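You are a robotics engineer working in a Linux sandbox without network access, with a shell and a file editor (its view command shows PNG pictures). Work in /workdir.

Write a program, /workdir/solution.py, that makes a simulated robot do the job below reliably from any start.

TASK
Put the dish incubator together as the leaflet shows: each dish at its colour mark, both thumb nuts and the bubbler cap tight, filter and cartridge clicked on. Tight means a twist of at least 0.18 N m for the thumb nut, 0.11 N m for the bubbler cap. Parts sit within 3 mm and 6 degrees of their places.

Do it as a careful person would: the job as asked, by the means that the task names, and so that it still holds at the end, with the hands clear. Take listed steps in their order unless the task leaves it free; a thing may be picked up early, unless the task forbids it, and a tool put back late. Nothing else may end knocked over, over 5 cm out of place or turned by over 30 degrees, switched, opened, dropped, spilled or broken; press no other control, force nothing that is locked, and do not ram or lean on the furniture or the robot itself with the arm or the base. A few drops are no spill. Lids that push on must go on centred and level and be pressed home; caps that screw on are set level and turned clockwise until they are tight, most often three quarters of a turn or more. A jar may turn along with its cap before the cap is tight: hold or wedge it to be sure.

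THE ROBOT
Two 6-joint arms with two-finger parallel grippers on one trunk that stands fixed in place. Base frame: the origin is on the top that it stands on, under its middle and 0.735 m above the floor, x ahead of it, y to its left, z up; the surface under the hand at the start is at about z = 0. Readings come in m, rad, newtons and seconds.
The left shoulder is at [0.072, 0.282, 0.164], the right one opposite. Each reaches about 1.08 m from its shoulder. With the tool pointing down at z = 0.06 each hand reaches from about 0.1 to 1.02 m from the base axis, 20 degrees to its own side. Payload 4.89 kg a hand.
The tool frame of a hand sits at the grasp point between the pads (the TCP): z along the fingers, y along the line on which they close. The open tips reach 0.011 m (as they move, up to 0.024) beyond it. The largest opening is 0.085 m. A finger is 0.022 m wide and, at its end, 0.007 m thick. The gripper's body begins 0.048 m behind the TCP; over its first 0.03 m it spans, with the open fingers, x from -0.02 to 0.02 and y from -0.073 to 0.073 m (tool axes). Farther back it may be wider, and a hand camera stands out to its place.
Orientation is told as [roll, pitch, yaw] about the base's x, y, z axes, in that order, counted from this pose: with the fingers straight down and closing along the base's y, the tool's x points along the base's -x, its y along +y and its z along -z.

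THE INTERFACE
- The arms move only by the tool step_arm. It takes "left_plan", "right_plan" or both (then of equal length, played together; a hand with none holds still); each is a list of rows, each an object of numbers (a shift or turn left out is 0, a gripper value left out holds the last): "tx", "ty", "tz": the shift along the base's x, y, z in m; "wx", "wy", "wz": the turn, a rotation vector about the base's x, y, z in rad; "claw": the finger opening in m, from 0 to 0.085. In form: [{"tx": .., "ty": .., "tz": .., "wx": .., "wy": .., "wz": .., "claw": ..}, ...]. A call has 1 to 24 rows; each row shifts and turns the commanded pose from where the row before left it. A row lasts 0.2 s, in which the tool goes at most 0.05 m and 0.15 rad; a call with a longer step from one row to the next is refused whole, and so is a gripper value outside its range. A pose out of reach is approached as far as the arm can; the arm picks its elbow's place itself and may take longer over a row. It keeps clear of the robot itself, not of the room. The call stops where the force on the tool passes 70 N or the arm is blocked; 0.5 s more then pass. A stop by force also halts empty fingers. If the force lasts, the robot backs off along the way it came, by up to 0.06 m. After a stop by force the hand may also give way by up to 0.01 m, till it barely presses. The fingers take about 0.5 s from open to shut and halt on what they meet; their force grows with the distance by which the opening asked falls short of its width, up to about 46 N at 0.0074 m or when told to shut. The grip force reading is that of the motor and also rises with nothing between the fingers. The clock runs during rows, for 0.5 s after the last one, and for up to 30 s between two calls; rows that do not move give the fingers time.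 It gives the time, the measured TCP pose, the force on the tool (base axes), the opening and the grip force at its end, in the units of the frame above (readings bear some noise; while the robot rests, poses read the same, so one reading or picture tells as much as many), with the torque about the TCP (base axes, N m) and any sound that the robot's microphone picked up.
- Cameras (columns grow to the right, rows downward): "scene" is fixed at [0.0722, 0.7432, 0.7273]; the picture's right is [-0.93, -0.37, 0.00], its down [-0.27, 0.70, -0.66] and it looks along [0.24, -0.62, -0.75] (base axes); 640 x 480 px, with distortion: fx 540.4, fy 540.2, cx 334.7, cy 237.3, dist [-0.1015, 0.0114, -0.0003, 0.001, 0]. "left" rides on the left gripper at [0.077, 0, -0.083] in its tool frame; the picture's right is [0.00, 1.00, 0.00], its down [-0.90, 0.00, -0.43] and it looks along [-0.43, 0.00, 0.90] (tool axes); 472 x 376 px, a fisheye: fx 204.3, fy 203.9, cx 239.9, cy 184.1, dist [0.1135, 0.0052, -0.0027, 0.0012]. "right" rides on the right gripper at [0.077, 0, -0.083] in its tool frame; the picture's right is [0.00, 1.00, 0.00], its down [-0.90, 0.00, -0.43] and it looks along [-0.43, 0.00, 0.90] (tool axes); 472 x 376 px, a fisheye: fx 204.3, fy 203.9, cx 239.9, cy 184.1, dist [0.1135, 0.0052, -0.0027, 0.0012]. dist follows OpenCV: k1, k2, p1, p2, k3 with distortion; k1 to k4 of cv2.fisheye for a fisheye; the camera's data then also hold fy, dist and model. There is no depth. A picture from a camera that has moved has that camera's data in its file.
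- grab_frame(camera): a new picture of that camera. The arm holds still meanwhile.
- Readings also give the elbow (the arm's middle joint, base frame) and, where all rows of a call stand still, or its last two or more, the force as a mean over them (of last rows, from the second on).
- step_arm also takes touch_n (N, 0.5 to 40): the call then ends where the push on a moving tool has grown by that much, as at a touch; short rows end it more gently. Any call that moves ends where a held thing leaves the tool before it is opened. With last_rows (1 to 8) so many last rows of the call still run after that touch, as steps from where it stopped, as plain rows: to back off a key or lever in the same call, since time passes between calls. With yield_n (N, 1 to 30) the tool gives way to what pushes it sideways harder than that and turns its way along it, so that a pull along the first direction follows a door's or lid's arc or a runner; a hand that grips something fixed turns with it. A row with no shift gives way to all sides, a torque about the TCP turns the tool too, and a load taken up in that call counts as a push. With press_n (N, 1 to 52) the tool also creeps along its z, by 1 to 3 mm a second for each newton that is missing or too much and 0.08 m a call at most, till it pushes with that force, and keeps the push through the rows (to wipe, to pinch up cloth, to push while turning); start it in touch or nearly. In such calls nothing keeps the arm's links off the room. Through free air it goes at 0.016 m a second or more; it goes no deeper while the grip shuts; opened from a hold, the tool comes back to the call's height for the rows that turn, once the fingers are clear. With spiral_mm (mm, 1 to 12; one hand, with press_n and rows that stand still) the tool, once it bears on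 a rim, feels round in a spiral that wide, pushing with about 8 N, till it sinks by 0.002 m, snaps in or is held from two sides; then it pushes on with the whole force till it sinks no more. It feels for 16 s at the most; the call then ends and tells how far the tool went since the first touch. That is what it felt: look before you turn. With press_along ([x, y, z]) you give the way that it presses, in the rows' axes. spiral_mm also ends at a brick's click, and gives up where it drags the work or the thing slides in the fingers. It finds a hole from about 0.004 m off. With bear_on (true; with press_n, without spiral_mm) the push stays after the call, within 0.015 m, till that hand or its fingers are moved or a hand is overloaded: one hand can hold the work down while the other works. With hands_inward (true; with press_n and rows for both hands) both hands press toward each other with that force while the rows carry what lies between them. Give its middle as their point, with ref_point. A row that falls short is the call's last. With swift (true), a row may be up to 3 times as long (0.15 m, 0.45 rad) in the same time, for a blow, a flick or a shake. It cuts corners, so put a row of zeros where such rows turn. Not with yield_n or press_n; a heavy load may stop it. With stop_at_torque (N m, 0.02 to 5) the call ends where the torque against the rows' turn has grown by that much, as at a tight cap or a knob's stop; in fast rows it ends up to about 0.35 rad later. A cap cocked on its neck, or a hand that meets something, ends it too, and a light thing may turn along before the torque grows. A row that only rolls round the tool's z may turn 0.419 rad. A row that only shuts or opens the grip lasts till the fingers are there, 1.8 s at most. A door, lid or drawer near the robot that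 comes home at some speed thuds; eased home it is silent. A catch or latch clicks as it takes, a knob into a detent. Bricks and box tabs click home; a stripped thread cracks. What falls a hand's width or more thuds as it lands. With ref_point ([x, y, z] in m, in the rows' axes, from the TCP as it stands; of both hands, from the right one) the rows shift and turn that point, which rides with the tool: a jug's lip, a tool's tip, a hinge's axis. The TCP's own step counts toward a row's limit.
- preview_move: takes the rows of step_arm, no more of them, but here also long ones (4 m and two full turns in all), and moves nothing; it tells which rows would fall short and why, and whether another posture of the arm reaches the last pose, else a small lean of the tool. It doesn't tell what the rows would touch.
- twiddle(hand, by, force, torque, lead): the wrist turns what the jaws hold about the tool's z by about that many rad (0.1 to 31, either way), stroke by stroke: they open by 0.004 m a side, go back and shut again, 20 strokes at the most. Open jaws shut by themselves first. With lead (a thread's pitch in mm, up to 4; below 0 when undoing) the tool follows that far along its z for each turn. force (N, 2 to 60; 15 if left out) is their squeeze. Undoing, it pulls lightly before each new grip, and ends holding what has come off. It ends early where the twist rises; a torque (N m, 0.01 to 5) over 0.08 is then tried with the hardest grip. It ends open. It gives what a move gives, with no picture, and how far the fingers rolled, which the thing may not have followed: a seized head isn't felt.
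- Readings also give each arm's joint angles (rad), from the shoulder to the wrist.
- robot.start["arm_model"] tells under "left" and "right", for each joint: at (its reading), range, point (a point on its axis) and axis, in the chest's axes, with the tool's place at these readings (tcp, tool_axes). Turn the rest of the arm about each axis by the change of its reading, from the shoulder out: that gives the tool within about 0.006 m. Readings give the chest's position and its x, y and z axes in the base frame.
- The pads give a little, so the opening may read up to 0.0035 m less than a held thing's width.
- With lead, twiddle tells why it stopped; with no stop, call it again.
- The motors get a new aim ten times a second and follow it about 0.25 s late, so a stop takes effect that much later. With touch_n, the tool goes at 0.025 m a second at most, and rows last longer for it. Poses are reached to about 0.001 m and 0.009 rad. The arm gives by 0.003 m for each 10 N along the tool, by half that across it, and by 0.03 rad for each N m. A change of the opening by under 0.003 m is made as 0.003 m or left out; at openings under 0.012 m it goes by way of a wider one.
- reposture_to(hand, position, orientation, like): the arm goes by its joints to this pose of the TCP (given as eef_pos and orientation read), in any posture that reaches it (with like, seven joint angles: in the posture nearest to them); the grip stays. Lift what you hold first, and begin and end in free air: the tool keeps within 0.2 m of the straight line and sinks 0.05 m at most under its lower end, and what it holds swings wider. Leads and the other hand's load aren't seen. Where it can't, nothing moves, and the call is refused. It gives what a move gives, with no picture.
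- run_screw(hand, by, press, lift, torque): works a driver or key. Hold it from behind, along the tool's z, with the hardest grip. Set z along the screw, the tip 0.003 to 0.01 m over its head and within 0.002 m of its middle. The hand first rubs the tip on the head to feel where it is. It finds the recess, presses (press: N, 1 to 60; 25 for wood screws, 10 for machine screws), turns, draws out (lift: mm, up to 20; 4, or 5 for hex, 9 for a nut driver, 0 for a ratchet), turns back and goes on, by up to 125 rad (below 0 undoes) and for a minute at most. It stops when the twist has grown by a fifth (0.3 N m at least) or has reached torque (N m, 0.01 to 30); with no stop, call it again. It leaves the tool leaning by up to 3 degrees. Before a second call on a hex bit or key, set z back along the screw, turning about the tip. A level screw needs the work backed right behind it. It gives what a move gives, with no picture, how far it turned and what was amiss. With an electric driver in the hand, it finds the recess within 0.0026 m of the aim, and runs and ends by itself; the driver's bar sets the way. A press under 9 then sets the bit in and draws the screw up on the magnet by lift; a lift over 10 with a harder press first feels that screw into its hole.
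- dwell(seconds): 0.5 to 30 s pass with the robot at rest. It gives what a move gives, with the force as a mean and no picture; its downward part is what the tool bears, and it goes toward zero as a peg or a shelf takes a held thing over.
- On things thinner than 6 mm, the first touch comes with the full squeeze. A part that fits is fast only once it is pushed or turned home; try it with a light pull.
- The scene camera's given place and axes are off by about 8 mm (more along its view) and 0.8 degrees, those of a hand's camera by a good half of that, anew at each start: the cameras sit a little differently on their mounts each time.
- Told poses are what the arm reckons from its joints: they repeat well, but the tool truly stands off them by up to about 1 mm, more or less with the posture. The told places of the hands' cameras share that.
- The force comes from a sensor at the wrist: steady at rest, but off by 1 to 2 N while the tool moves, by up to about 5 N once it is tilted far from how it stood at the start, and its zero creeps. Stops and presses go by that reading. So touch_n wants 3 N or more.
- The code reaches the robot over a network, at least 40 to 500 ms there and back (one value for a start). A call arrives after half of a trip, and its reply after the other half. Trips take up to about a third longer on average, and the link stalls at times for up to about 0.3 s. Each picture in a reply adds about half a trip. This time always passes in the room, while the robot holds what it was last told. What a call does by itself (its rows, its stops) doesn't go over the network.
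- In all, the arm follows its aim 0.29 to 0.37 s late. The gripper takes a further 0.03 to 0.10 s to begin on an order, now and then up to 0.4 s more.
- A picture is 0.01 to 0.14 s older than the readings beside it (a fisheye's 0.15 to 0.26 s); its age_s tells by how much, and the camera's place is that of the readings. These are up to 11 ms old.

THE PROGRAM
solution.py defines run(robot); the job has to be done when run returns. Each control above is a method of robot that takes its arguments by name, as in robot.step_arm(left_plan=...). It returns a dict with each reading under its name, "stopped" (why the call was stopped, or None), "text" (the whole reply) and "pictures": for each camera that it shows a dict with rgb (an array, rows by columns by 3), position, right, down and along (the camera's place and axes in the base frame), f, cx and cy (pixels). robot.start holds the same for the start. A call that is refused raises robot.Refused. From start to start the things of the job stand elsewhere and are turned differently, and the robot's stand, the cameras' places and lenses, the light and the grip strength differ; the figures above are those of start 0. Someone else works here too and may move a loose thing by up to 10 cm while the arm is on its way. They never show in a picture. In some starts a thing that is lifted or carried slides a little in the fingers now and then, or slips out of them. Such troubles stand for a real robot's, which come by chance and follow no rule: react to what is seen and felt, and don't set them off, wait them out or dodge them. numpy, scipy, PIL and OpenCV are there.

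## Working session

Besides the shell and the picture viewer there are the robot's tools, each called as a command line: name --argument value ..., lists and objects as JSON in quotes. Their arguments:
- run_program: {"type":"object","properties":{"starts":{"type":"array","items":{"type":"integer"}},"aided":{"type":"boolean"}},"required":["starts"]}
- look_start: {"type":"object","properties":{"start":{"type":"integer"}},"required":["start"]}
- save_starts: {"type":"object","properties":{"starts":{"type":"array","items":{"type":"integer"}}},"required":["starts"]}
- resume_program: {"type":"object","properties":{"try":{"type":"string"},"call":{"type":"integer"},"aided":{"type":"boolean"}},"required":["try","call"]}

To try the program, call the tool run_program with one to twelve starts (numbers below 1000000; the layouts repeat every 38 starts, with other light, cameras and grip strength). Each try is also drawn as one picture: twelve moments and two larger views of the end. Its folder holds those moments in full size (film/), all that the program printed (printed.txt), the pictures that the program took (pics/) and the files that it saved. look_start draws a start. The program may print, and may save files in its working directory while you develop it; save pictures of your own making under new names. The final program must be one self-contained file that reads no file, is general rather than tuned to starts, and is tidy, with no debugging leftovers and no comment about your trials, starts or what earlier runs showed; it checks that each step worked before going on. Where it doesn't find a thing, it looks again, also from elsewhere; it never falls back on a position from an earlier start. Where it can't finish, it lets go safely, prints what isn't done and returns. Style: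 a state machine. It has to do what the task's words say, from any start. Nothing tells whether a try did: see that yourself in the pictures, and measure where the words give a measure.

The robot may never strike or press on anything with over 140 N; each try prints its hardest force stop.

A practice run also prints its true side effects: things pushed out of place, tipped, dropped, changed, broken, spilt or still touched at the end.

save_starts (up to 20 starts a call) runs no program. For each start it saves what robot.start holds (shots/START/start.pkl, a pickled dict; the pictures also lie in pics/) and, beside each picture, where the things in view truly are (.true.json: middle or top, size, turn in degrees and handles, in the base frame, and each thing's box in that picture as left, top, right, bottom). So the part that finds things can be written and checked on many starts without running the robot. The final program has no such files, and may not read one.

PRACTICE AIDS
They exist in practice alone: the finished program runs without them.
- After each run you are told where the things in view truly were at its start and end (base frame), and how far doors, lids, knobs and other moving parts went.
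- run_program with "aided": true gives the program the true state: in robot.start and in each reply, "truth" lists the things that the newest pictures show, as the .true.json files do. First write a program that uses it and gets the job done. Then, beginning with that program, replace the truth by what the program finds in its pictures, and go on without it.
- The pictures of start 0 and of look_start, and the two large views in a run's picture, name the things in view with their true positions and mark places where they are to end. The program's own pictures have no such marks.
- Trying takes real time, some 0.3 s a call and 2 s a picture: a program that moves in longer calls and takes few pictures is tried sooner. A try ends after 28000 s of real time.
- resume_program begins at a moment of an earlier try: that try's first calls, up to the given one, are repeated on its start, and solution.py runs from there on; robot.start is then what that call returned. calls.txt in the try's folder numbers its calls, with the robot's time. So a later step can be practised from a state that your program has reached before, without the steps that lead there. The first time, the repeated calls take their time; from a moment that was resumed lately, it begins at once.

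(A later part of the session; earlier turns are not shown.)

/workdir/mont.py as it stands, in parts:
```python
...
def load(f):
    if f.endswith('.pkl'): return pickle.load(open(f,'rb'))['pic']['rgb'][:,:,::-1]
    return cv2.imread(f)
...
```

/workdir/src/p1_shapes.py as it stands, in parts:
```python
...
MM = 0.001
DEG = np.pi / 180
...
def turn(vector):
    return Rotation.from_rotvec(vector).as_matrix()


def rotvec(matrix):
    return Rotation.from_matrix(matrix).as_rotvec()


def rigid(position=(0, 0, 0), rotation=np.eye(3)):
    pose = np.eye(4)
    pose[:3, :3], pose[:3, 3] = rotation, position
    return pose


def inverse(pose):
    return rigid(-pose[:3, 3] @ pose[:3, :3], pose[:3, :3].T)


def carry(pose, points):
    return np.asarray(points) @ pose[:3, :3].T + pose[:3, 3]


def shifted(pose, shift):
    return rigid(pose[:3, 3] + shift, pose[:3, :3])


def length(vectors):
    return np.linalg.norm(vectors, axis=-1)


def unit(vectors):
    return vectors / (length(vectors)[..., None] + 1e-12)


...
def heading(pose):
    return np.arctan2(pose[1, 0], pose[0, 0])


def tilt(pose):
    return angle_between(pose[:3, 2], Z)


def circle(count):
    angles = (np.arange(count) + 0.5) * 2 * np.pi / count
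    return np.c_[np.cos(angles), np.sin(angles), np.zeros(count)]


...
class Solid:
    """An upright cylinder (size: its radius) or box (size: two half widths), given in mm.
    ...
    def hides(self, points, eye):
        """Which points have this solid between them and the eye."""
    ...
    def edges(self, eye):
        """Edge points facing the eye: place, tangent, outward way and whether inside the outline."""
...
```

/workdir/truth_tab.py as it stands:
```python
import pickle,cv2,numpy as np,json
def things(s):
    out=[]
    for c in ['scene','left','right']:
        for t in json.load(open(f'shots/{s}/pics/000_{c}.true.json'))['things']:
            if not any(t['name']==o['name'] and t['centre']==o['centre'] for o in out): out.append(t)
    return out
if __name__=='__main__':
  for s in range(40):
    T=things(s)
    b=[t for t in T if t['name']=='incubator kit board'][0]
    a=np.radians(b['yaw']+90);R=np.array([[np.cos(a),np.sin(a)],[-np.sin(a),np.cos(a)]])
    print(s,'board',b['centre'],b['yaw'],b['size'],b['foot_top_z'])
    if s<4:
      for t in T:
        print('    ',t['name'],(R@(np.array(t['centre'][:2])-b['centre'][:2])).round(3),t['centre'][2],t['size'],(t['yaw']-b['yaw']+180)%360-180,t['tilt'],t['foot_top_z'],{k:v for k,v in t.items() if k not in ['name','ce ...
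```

View /workdir/view/a.png

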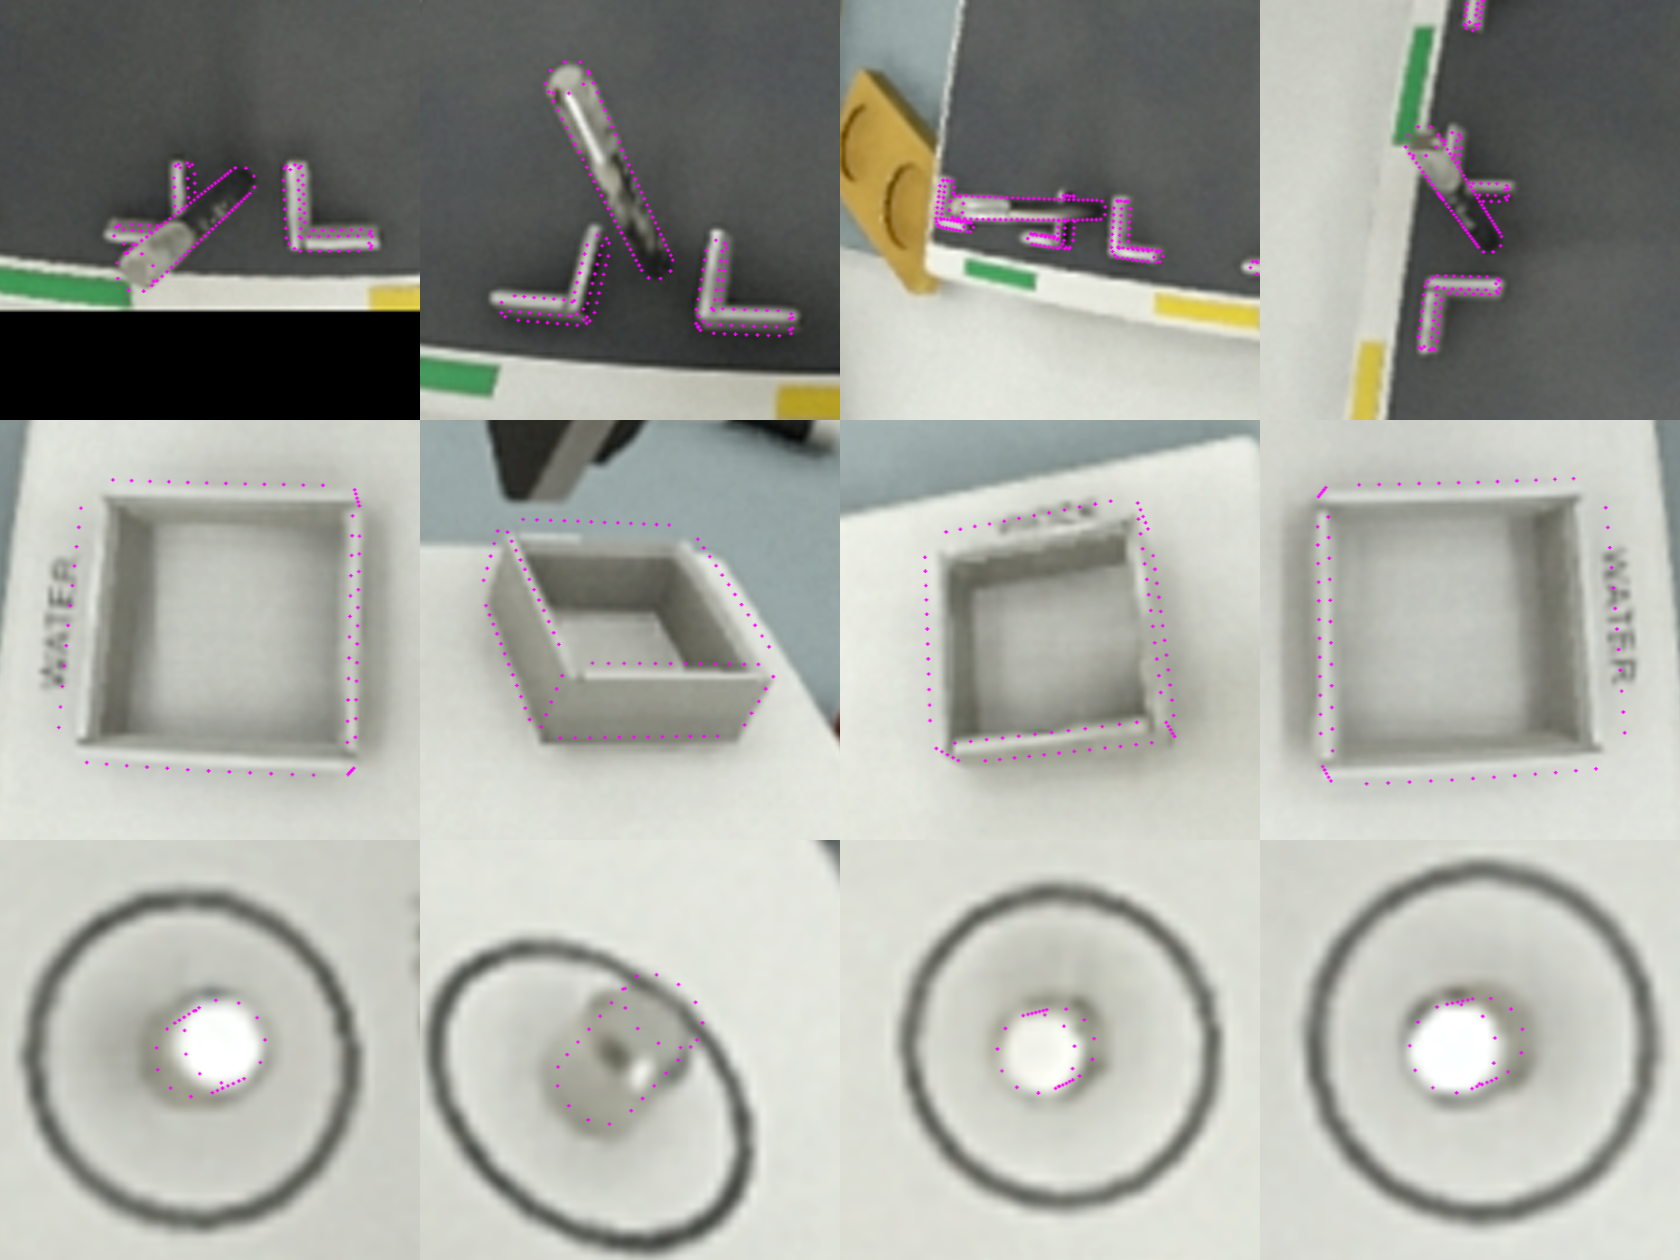

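```bash
cd /workdir; cat > src/p3_vision.py <<'E'


# ---------------------------------------------------------------- pictures

def ramp(value, low, high):
    return np.clip((value - low) / (high - low), 0, 1)


def likeness(paint, colours):
    """How far white-balanced colours look like this paint, from 0 to 1."""
    red, green, blue = np.moveaxis(colours, -1, 0)
    top, low = colours.max(-1), colours.min(-1)
    scale = top + 0.06
    if paint == "red":
        return ramp((red - np.maximum(green, blue)) / scale, 0.28, 0.42)
    if paint == "green":
        return ramp((green - np.maximum(red, blue)) / scale, 0.10, 0.22)
    if paint == "blue":
        return ramp((blue - red) / scale, 0.25, 0.40) * ramp((blue - green) / scale, 0.08, 0.18)
    if paint == "yellow":
        return ramp((np.minimum(red, green) - blue) / scale, 0.17, 0.30)
    if paint == "black":
        return ramp(top, 0.34, 0.24) * ramp(top - low, 0.12, 0.07)
    if paint == "mat":
        return ramp(top, 0.62, 0.45) * ramp(top - low, 0.16, 0.09)
    if paint == "white":
        return ramp(top, 0.3, 0.5) * ramp((blue - red) / scale, 0.12, 0.05) * ramp((top - low) / scale, 0.25, 0.15)
    return ramp(top, 0.3, 0.5) * ramp((blue - red) / scale, -0.02, 0.06) * ramp((top - low) / scale, 0.42, 0.32)


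class Camera:
    """What has been learnt about a hand's camera: its mount's error and its white."""

    def __init__(self):
        self.error = np.zeros(9)  # shift, turn, then scale and centre of the lens
        self.white = None


class View:
    """One picture from a hand's camera."""

    def __init__(self, picture, camera, tool, opening):
        self.picture, self.camera, self.tool = picture, camera, tool
        axes = np.array([picture["right"], picture["down"], picture["along"]], float).T
        self.told = rigid(picture["position"], turn(rotvec(axes)))
        self.fingers = [(solid, tool) for solid in hand_solids(opening)[:HAND_SOLIDS_IN_VIEW]]
        rgb = np.asarray(picture["rgb"], np.float32)
        if camera.white is None:
            camera.white = self.bench_white(rgb)
        self.image = rgb / camera.white
        self.recalibrate()

    @staticmethod
    def bench_white(rgb):
        pixels = rgb[:len(rgb) // 2].reshape(-1, 3)
        level = pixels.min(1)
        low, high = np.percentile(level, [72, 92])
        return np.median(pixels[(level >= low) & (level <= high)], axis=0).astype(np.float32)

    def recalibrate(self):
        error, picture = self.camera.error, self.picture
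        self.pose = self.told @ rigid(error[:3], turn(error[3:6]))
        self.eye = self.pose[:3, 3]
        self.focal = np.array([picture["f"], picture["fy"]]) * (1 + error[6])
        self.middle = np.array([picture["cx"], picture["cy"]]) + error[7:9] * picture["f"]

    def bend(self, angle):
        return angle * np.polyval([*self.picture["dist"][::-1], 1], angle ** 2)

    def project(self, points):
        local = (points - self.eye) @ self.pose[:3, :3]
        off_axis = length(local[..., :2]) + 1e-12
        bent = self.bend(np.arctan2(off_axis, local[..., 2]))
        return local[..., :2] * (bent / off_axis)[..., None] * self.focal + self.middle

    def ray(self, pixels):
        flat = (pixels - self.middle) / self.focal
        angles = np.linspace(0, 1.4, 200)
        angle = np.interp(length(flat), self.bend(angles), angles)[..., None]
        return np.concatenate([unit(flat) * np.sin(angle), np.cos(angle)], -1) @ self.pose[:3, :3].T

    def at_height(self, pixels, height):
        rays = self.ray(pixels)
        return self.eye + rays * ((height - self.eye[2]) / np.minimum(rays[..., 2:], -0.05))

    def in_frame(self, pixels, margin=4):
        size = np.array(self.image.shape[1::-1])
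        inside = ((pixels > margin) & (pixels < size - 1 - margin)).all(-1)
        return inside & (length(pixels - self.middle) < 0.51 * size[0] - margin)

    def colours(self, pixels):
        grid = pixels.reshape(len(pixels), -1, 2).astype(np.float32)
        sampled = cv2.remap(self.image, grid, None, cv2.INTER_CUBIC, borderMode=cv2.BORDER_REPLICATE)
        return sampled.reshape(*pixels.shape[:-1], 3)

    def sees(self, points, screens=()):
        """Which points are in the picture and not behind the fingers or a screen."""
        seen = self.in_frame(self.project(points))
        for solid, pose in [*self.fingers, *screens]:
            back = inverse(pose)
            seen &= ~solid.hides(carry(back, points), carry(back, self.eye))
        return seen


# ---------------------------------------------------------------- fitting models to pictures

class Edges:
    """A model's edge points in one view, each matched with an edge of the picture."""

    def __init__(self, solids, pose, view, reach, screens=()):
        eye = carry(inverse(pose), view.eye)
        groups = [solid.edges(eye) for solid in solids]
        owner = np.repeat(np.arange(len(solids)), [len(group) for group in groups])
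        rows = np.vstack(groups)
        lifted = rows[:, :3] + 0.1 * MM * unit(eye - rows[:, :3])
        seen = view.sees(carry(pose, lifted), screens)
        for index, solid in enumerate(solids):
            if solid.paint != "glass":
                seen &= (owner == index) | ~solid.hides(lifted, eye)
        self.view, self.owner, self.local = view, owner[seen], rows[seen, :3]
        self.share_seen = seen.mean()
        self.normal, self.target, self.weight = np.zeros((0, 2)), np.zeros((0, 2)), np.zeros(0)
        if seen.any():
            self.match(solids, pose, rows[seen], reach)

    def match(self, solids, pose, rows, reach):
        """Search across each edge for the nearest step out of the solid's paint."""
        view = self.view
        pixels = view.project(carry(pose, self.local))
        tangent = unit(view.project(carry(pose, self.local + 0.1 * MM * rows[:, 3:6])) - pixels)
        outward = view.project(carry(pose, self.local + 0.1 * MM * rows[:, 6:9])) - pixels
        normal = tangent[:, ::-1] * (1, -1)
        normal *= np.sign((normal * outward).sum(1) + 1e-12)[:, None]
        pad = 4
        steps = np.arange(-round(2 * reach) - pad, round(2 * reach) + pad + 1) / 2
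        line = pixels[:, None] + steps[:, None] * normal[:, None]
        profile = sum(view.colours(line + side * tangent[:, None]) for side in (-0.8, 0, 0.8)) / 3
        slope = length(np.gradient(profile, 0.5, axis=1))
        like = np.zeros_like(slope)
        for index in np.unique(self.owner):
            like[self.owner == index] = likeness(solids[index].paint, profile[self.owner == index])
        inner, outer = like[:, :-2 * pad], like[:, 2 * pad:]
        before, peak, after = (slope[:, pad + k:slope.shape[1] - pad + k] for k in (-1, 0, 1))
        crease = rows[:, 9:10] > 0
        merit = np.tanh(peak / 0.07) * inner * np.where(crease, outer, 1 - 0.6 * outer)
        merit *= (peak >= before) & (peak > after)
        steps = steps[pad:-pad]
        best = np.arange(len(rows)), (merit * np.exp(-0.5 * (steps / reach) ** 2)).argmax(1)
        curve = np.minimum(before - 2 * peak + after, -1e-6)[best]
        offset = steps[best[1]] + np.clip(0.25 * (before - after)[best] / curve, -0.25, 0.25)
        self.normal, self.target, self.weight = normal, pixels + offset[:, None] * normal, merit[best]

    def misses(self, pose):
        """Distances in pixels from the model's edge points to their matches."""
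        return ((self.view.project(carry(pose, self.local)) - self.target) * self.normal).sum(1)


def solve_step(misses, weight, offset, sigma, scale):
    """One robust Gauss-Newton step on offset, which is expected to be within sigma of zero."""
    now = misses(offset)
    slopes = np.stack([misses(offset + 1e-5 * axis) - now for axis in np.eye(len(offset))], 1) / 1e-5
    weight = weight / (1 + (now / scale) ** 2) / PIXEL_NOISE ** 2
    information = slopes.T @ (slopes * weight[:, None]) + np.diag(sigma ** -2.0)
    return offset - np.linalg.solve(information, slopes.T @ (weight * now) + offset / sigma ** 2)


def fit(solids, pose, views, sigma, reaches=(6, 4, 3, 2, 1.5, 1.5), screens=(), frame=np.eye(3)):
    """Move a model onto its edges in the views. Returns its pose and the share of edges matched.

    sigma tells how sure the given pose is: three shifts and three turns along frame's axes.
    """
    pivot = carry(pose, solids[0].centre)

    def moved(offset):
        return rigid(pivot + frame @ offset[:3], turn(frame @ offset[3:])) @ shifted(pose, -pivot)

    offset = np.zeros(6)
    for reach in reaches:
        found = [Edges(solids, moved(offset), view, reach, screens) for view in views]
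        weight = np.concatenate([edges.weight for edges in found])
        if len(weight) < 8:
            return pose, 0.0

        def misses(trial):
            placed = moved(trial)
            return np.concatenate([edges.misses(placed) for edges in found])

        for scale in (reach / 2, reach / 4):
            offset = solve_step(misses, weight, offset, np.asarray(sigma), scale)
    return moved(offset), float(np.mean(weight * np.exp(-0.5 * (misses(offset) / 0.8) ** 2)))
E
cat > src/p2_models.py <<'E'


PIXEL_NOISE = 0.8
HAND_SOLIDS_IN_VIEW = 5


def tip_reach(opening):
    """How far the finger tips stand beyond the TCP."""
    return np.sqrt(0.0575 ** 2 - (opening / 2 - 0.0056) ** 2) - 0.033


def hand_solids(opening):
    half, tip = opening / 2 / MM, tip_reach(opening) / MM
    solids = []
    for side in (-1, 1):
        solids += [Solid("hand", (11.5, 4.5), tip - 40, tip, (0, side * (half + 4))),
                   Solid("hand", (16, 16), tip - 70, tip - 38, (0, side * (half + 15)))]
    return solids + [Solid("hand", (20, max(63, half + 31)), -100, -48)]
E
cat > meas2.py <<'E'
import pickle
exec(''.join(open(f'src/{f}.py').read() for f in ['p1_shapes','p2_models','p3_vision']))
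cal=np.load('cal006.npy'); cam=Camera(); cam.error[:6]=cal[:6]
def view(k):
    d=pickle.load(open(f'runs/006_start0/v{k}.pkl','rb'))
    return View(d['pic'],cam,rigid(*d['pose']),0.085)
VS=[view(k) for k in range(27)]
from viz import *
def lying(c,yaw,h): 
    R=turn(Z*yaw*DEG)@turn(Y*np.pi/2); return rigid(np.array(c)-R[:,2]*h/2,R)
def tune(make,dims,pose,views,sigma,rounds=3):
    dims=dict(dims)
    for r in range(rounds):
        pose,q=fit(make(**dims),pose,views,sigma,(4,3,2,1.5) if r==0 else (1.5,1.5))
        solids=make(**dims)
        E=[Edges(solids,pose,v,2) for v in views]; E=[e for e in E if len(e.weight)]
        m=np.concatenate([e.misses(pose) for e in E]); w=np.concatenate([e.weight for e in E])/(1+(m/0.6)**2)
        J=[]
        for k in dims:
            s2=make(**{**dims,k:dims[k]+0.01}); col=[]
            for e in E:
                L=e.local.copy()
                for i,(a,b) in enumerate(zip(solids,s2)):
                    sel=e.owner==i; P=L[sel]-a.centre; Q=P*b.half/a.half
                    for (r1,y1,s1),(r2,y2,_) in zip(a.holes,b.holes):
                        h=(abs(length(P[:,:2]-(0,y1))-r1)<1e-6)&(P[:,2]*s1>0); Q[h,:2]=(P[h,:2]-(0,y1))*r2/r1+(0,y2)
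                    L[sel]=Q+b.centre
                col.append(((e.view.project(carry(pose,L))-e.target)*e.normal).sum(1))
            J.append((np.concatenate(col)-m)/0.01)
        for k in range(3):
            J.append((np.concatenate([e.misses(shifted(pose,np.eye(3)[k]*1e-5)) for e in E])-m)/0.01*(sigma[k]>0.001))
        J=np.array(J).T; d=-np.linalg.solve(J.T@(J*w[:,None])+np.eye(J.shape[1])*0.5,J.T@(w*m))
        for k,x in zip(dims,d): dims[k]+=x
        pose=shifted(pose,d[-3:]*MM)
    print({k:round(float(v),2) for k,v in dims.items()},'q %.2f'%q,'at',(pose[:3,3]*1000).round(1),'tilt %.1f'%(tilt(pose)/DEG),'hd %.1f'%(heading(pose)/DEG))
    return make(**dims),pose
E
cat > viz.py <<'E'
import sys; sys.path.insert(0,'/workdir/src')
from p1_shapes import *
def overlay(v,solids,pose,size=None,zoom=None,centre=None):
    eye=carry(inverse(pose),v.eye); pts=[]
    for s in solids:
        e=s.edges(eye); h=np.zeros(len(e),bool)
        for o in solids:
            if o is not s and o.paint!='glass': h|=o.hides(e[:,:3]+unit(eye-e[:,:3])*1e-4,eye)
        pts.append(e[~h,:3])
    uv=v.project(carry(pose,np.vstack(pts)))
    size=size or max(30,np.ptp(uv,axis=0).max()*1.4); zoom=320/size
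    c=(uv.min(0)+uv.max(0))/2 if centre is None else v.project(carry(pose,centre))
    M=np.array([[zoom,0,-(c[0]-size/2)*zoom],[0,zoom,-(c[1]-size/2)*zoom]],float)
    im=cv2.warpAffine(v.image[:,:,::-1],M,(320,320),flags=cv2.INTER_CUBIC)
    im=np.clip(225*np.maximum(im,0)**0.8,0,255).astype(np.uint8)
    for p in np.clip(uv@M[:,:2].T+M[:,2],-999,999): cv2.circle(im,(int(p[0]*4),int(p[1]*4)),4,(255,0,255),-1,cv2.LINE_AA,2)
    return im[::-1,::-1].copy()
def sheet(ims,cols=6,out='view/a.png',labels=None):
    ims=[cv2.resize(i,(300,300)) for i in ims]
    for i,l in zip(ims,labels or []): cv2.putText(i,l,(3,15),0,.5,(0,0,255),1,cv2.LINE_AA)
    while len(ims)%cols: ims.append(ims[0]*0)
    cv2.imwrite(out,np.vstack([np.hstack(ims[i:i+cols]) for i in range(0,len(ims),cols)]))
E
cat > m2.py <<'E'
from meas2 import *
print(cam.white)
FLAT=np.array([.01,.01,1e-5,1e-4,1e-4,.3]); LIE=np.array([.01,.01,1e-5,1e-4,1e-4,.3])
ims=[]
def go(make,dims,pose,ks,sigma=FLAT,show=None):
    s,p=tune(make,dims,pose,[VS[k] for k in ks],sigma,4)
    for k in (show or ks)[:3]: ims.append(overlay(VS[k],s,p))
up=lambda x,y,a=0,z=0.008: rigid([x,y,z],turn(Z*a*DEG))
go(lambda a,b,h,r,y:[Solid('yellow',(a,b),0,h,holes=[(r,y,1),(r,-y,1)])],dict(a=28,b=52,h=13,r=19,y=25),up(.219,.294,157),[26,10,0,2])
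go(lambda r,z0,z1,w:[Solid('green',r,z0,z1,holes=[(w,0,1)])],dict(r=18,z0=7,z1=14,w=11),up(.327,-.169),[13,19,18,12,17])
go(lambda r,h,w:[Solid('black',r,0,h)],dict(r=13,h=14,w=3.5),up(.313,-.256),[13,19,20,12,17])
go(lambda r,z0,z1,n,h:[Solid('yellow',r,z0,z1),Solid('white',n,z1,h)],dict(r=15,z0=12,z1=22,n=3.3,h=32),up(.382,-.18),[14,18,20,21,13,17,19])
go(lambda r,z0,z1,n,h,t,b:[Solid('blue',r,z0,z1),Solid('white',n,z1,h),Solid('white',t,b,z0)],dict(r=17,z0=35,z1=53,n=3.5,h=63,t=2.5,b=0),lying([.454,-.237,.025],28,.063),[15,17,16,21,20])
go(lambda r,z0,z1,h,r1,r2,w:[Solid('black',r,z0,z1),Solid('green',r1,z1,h),Solid('white',r2,0,z0,holes=[(w,0,-1)])],dict(r=13,z0=12,z1=51,h=58,r1=13,r2=13,w=4),lying([.514,-.15,.021],64,.058),[15,16,21,20])
go(lambda r,z0,h,w,a:[Solid('glass',(a,a),0,z0),Solid('white',r,z0,h,holes=[(w,0,1)])],dict(r=12,z0=55,h=68,w=8,a=18),up(.405,.18,88),[22,23,24,25])
go(lambda a,b,z0,h:[Solid('blue',(a,b),z0,h)],dict(a=25,b=5,z0=40,h=58),up(.4,.342,-86),[24,25,22,23])
go(lambda r,h,w:[Solid('white',r,0,h,holes=[(w,0,1)])],dict(r=15,h=38,w=4),up(.421,-.24),[14,17,18,15,16,20,21])
go(lambda a,b,h:[Solid('glass',(a,b),0,h)],dict(a=81,b=62,h=40),up(.4,.342,-86),[24,25,22,23])
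sheet(ims)
E
python3 m2.py
```

```text
[156. 158. 150.]
{'a': 27.81, 'b': 51.6, 'h': 12.76, 'r': 18.51, 'y': 25.98} q 0.58 at [218.8 294.3   8. ] tilt 0.0 hd 156.7
{'r': 17.84, 'z0': 6.61, 'z1': 13.65, 'w': 10.92} q 0.75 at [ 327.8 -169.2    8. ] tilt 0.0 hd 12.1
{'r': 12.61, 'h': 13.79, 'w': 3.5} q 0.66 at [ 313.  -255.5    8. ] tilt 0.0 hd -6.4
{'r': 15.04, 'z0': 11.45, 'z1': 19.58, 'n': 2.89, 'h': 31.0} q 0.72 at [ 382.8 -180.1    8. ] tilt 0.0 hd 5.6
{'r': 16.98, 'z0': 35.19, 'z1': 52.9, 'n': 3.97, 'h': 62.6, 't': 2.78, 'b': 0.28} q 0.48 at [ 427.1 -253.2   25. ] tilt 90.0 hd -148.1
{'r': 12.78, 'z0': 11.62, 'z1': 49.44, 'h': 56.99, 'r1': 12.56, 'r2': 13.02, 'w': 4.29} q 0.64 at [ 499.8 -174.2   21. ] tilt 90.0 hd -119.9
{'r': 12.26, 'z0': 53.18, 'h': 67.38, 'w': 7.82, 'a': 17.38} q 0.41 at [405.2 180.5   8. ] tilt 0.0 hd 87.4
{'a': 25.18, 'b': 5.33, 'z0': 39.6, 'h': 57.21} q 0.70 at [400.5 342.5   8. ] tilt 0.0 hd -85.9
{'r': 15.23, 'h': 37.81, 'w': 3.72} q 0.08 at [ 420.8 -240.3    8. ] tilt 0.0 hd 1.1
{'a': 80.94, 'b': 62.54, 'h': 39.29} q 0.26 at [402.3 341.7   8. ] tilt 0.0 hd -85.9
```

View /workdir/view/a.png

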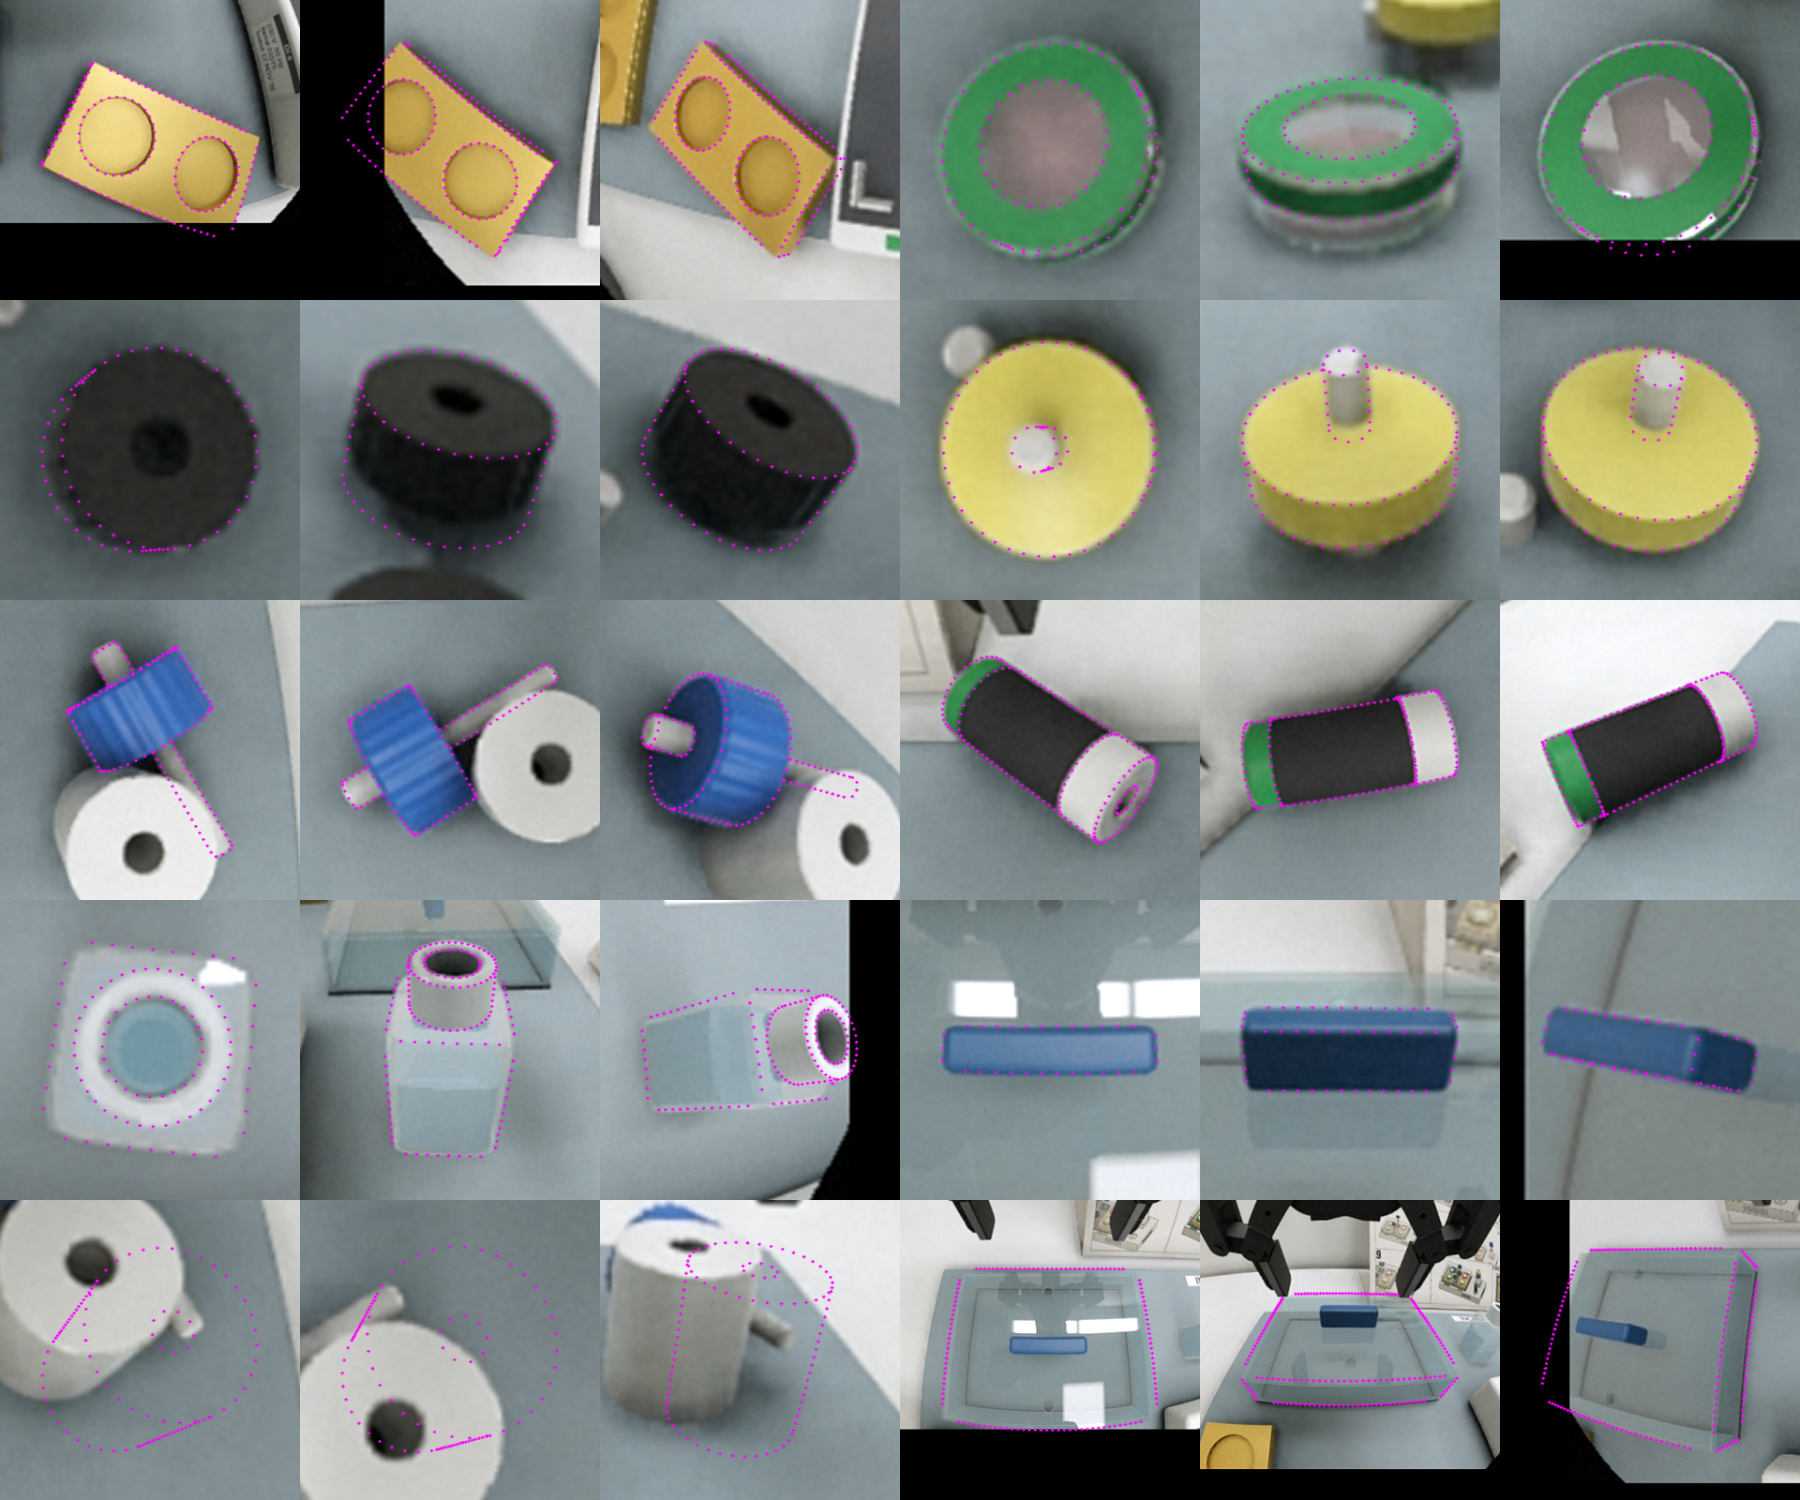

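```bash
cd /workdir; cat > m3.py <<'E'
from meas2 import *
FLAT=np.array([.01,.01,1e-5,1e-4,1e-4,.3])
BASE=rigid([cal[10],cal[11],0.048],turn(Z*cal[12]))
ims=[]
def go(make,dims,pose,ks,sigma=FLAT,show=None):
    s,p=tune(make,dims,pose,[VS[k] for k in ks],sigma,4)
    print('   in base frame',(carry(inverse(BASE),p[:3,3])*1000).round(1))
    for k in (show or ks)[:3]: ims.append(overlay(VS[k],s,p))
up=lambda x,y,a=0,z=0.008: rigid([x,y,z],turn(Z*a*DEG))
go(lambda r,z0,h:[Solid('black',r,z0,h)],dict(r=13,z0=3,h=14),up(.313,-.256),[13,19,20,12,17])
go(lambda r,h,w:[Solid('white',r,0,h,holes=[(w,0,1)])],dict(r=15,h=38,w=4),up(.426,-.226),[14,17,18,15,16,20,21])
go(lambda r,h:[Solid('white',r,0,h)],dict(r=3,h=8),up(.394,-.168),[21,20,14,17])
go(lambda r,h:[Solid('white',r,0,h)],dict(r=2,h=6),up(.333,-.236),[18,20,13,19,17])
s=[Solid('white',(22.5,22.5),0,18,(30,-92)),Solid('white',(19.5,19.5),17.99,18,(30,-92))]
for k in (3,9,11,6,1,4): ims.append(overlay(VS[k],s,BASE))
s=[Solid('w',(1.25,8),0,4,(su*54.5,c+sv*23.5)) for su in(-1,1) for sv in (-1,1) for c in (7,93)]+[Solid('w',(8,1.25),0,4,(su*47.5,c+sv*30.5)) for su in(-1,1) for sv in (-1,1) for c in (7,93)]
for k,c in ((4,[-.044,.05,0]),(9,[-.044,.05,0]),(7,[.044,.05,0])): ims.append(overlay(VS[k],s,BASE,60,centre=c))
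s=[Solid('w',(75,138),-40,0,(0,0))]
for k in (0,9,8): ims.append(overlay(VS[k],s,BASE))
s=[Solid('w',(155,380),-48,-40,(72,-2))]
for k in (0,12,8): ims.append(overlay(VS[k],s,BASE,380,centre=[0.05,0,0] if k!=12 else [0,-.25,-.04]))
sheet(ims)
E
python3 m3.py; python3 - <<'E'
from truth_tab import *
for s in range(38):
    T={t['name']:t for t in things(s)}
    if 'incubator base' in T and 'incubator kit board' in T:
        b=T['incubator base'];a=np.radians(b['yaw']+90);R=np.array([[np.cos(a),np.sin(a)],[-np.sin(a),np.cos(a)]])
        print(s,[((R@(np.array(T[n]['centre'][:2])-b['centre'][:2])*1000).round().tolist(),T[n]['yaw']-b['yaw']) for n in('incubator kit board','incubator leaflet')],end=';')
E
```

```text
{'r': 12.61, 'z0': 4.01, 'h': 13.8} q 0.70 at [ 312.9 -255.4    8. ] tilt 0.0 hd 0.8
   in base frame [  11.2 -342.2  -40. ]
{'r': 15.96, 'h': 37.78, 'w': 4.06} q 0.14 at [ 431.8 -226.3    8. ] tilt 0.0 hd 10.5
   in base frame [ 131.9 -321.7  -40. ]
{'r': 3.13, 'h': 8.23} q 0.34 at [ 394.7 -164.     8. ] tilt 0.0 hd -0.1
   in base frame [  99.4 -256.9  -40. ]
{'r': 2.03, 'h': 6.98} q 0.45 at [ 333.2 -235.6    8. ] tilt 0.0 hd -0.0
   in base frame [  32.9 -323.9  -40. ]
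1 [([72.0, 1.0], 0.0), ([341.0, -0.0], 0.0)];3 [([72.0, 1.0], 0.0), ([342.0, 2.0], 0.0)];4 [([72.0, -1.0], 0.0), ([342.0, -3.0], 0.0)];5 [([72.0, -0.0], 0.0), ([342.0, -3.0], 0.0)];6 [([72.0, -1.0], 0.0), ([342.0, -3.0], 0.0)];7 [([72.0, 1.0], 0.0), ([341.0, 2.0], 0.0)];8 [([72.0, -1.0], 0.0), ([341.0, -2.0], 0.0)];9 [([72.0, -1.0], 0.0), ([342.0, -2.0], 0.0)];10 [([72.0, -0.0], 0.0), ([341.0, 1.0], 0.0)];12 [([72.0, 0.0], 0.0), ([341.0, -2.0], 0.0)];13 [([72.0, -0.0], 0.0), ([342.0, 12.0], 1.0)];14 [([73.0, 1.0], 0.0), ([342.0, 2.0], 0.0)];16 [([72.0, -1.0], 0.0), ([343.0, 6.0], 0.0)];17 [([73.0, -0.0], 0.0), ([342.0, 1.0], 0.0)];18 [([72.0, -1.0], 0.0), ([342.0, -2.0], 0.0)];19 [([72.0, 1.0], 0.0), ([341.0, -1.0], 0.0)];20 [([72.0, 1.0], 0.0), ([342.0, 3.0], 0.0)];21 [([72.0, 0.0], 0.0), ([342.0, 2.0], 0.0)];22 [([72.0, -0.0], 0.0), ([342.0, -1.0], 0.0)];23 [([72.0, 0.0], 0.0), ([341.0, 1.0], 0.0)];24 [([73.0, 1.0], 0.0), ([342.0, 3.0], 0.0)];26 [([71.0, -1.0], 0.0), ([341.0, -2.0], 0.0)];27 [([72.0, 0.0], 0.0), ([341.0, 1.0], 0.0)];28 [([71.0, -1.0], 0.0), ([343.0, 68.0], 0.0)];32 [([72.0, -0.0], 0.0), ([344.0, -22.0], 1.0)];33 [([71.0, 1.0], 0.0), ([341.0, -1.0], 0.0)];36 [([72.0, -0.0], 0.0), ([342.0, 0.0], 0.0)];37 [([72.0, -0.0], 0.0), ([342.0, -2.0], 0.0)];
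```

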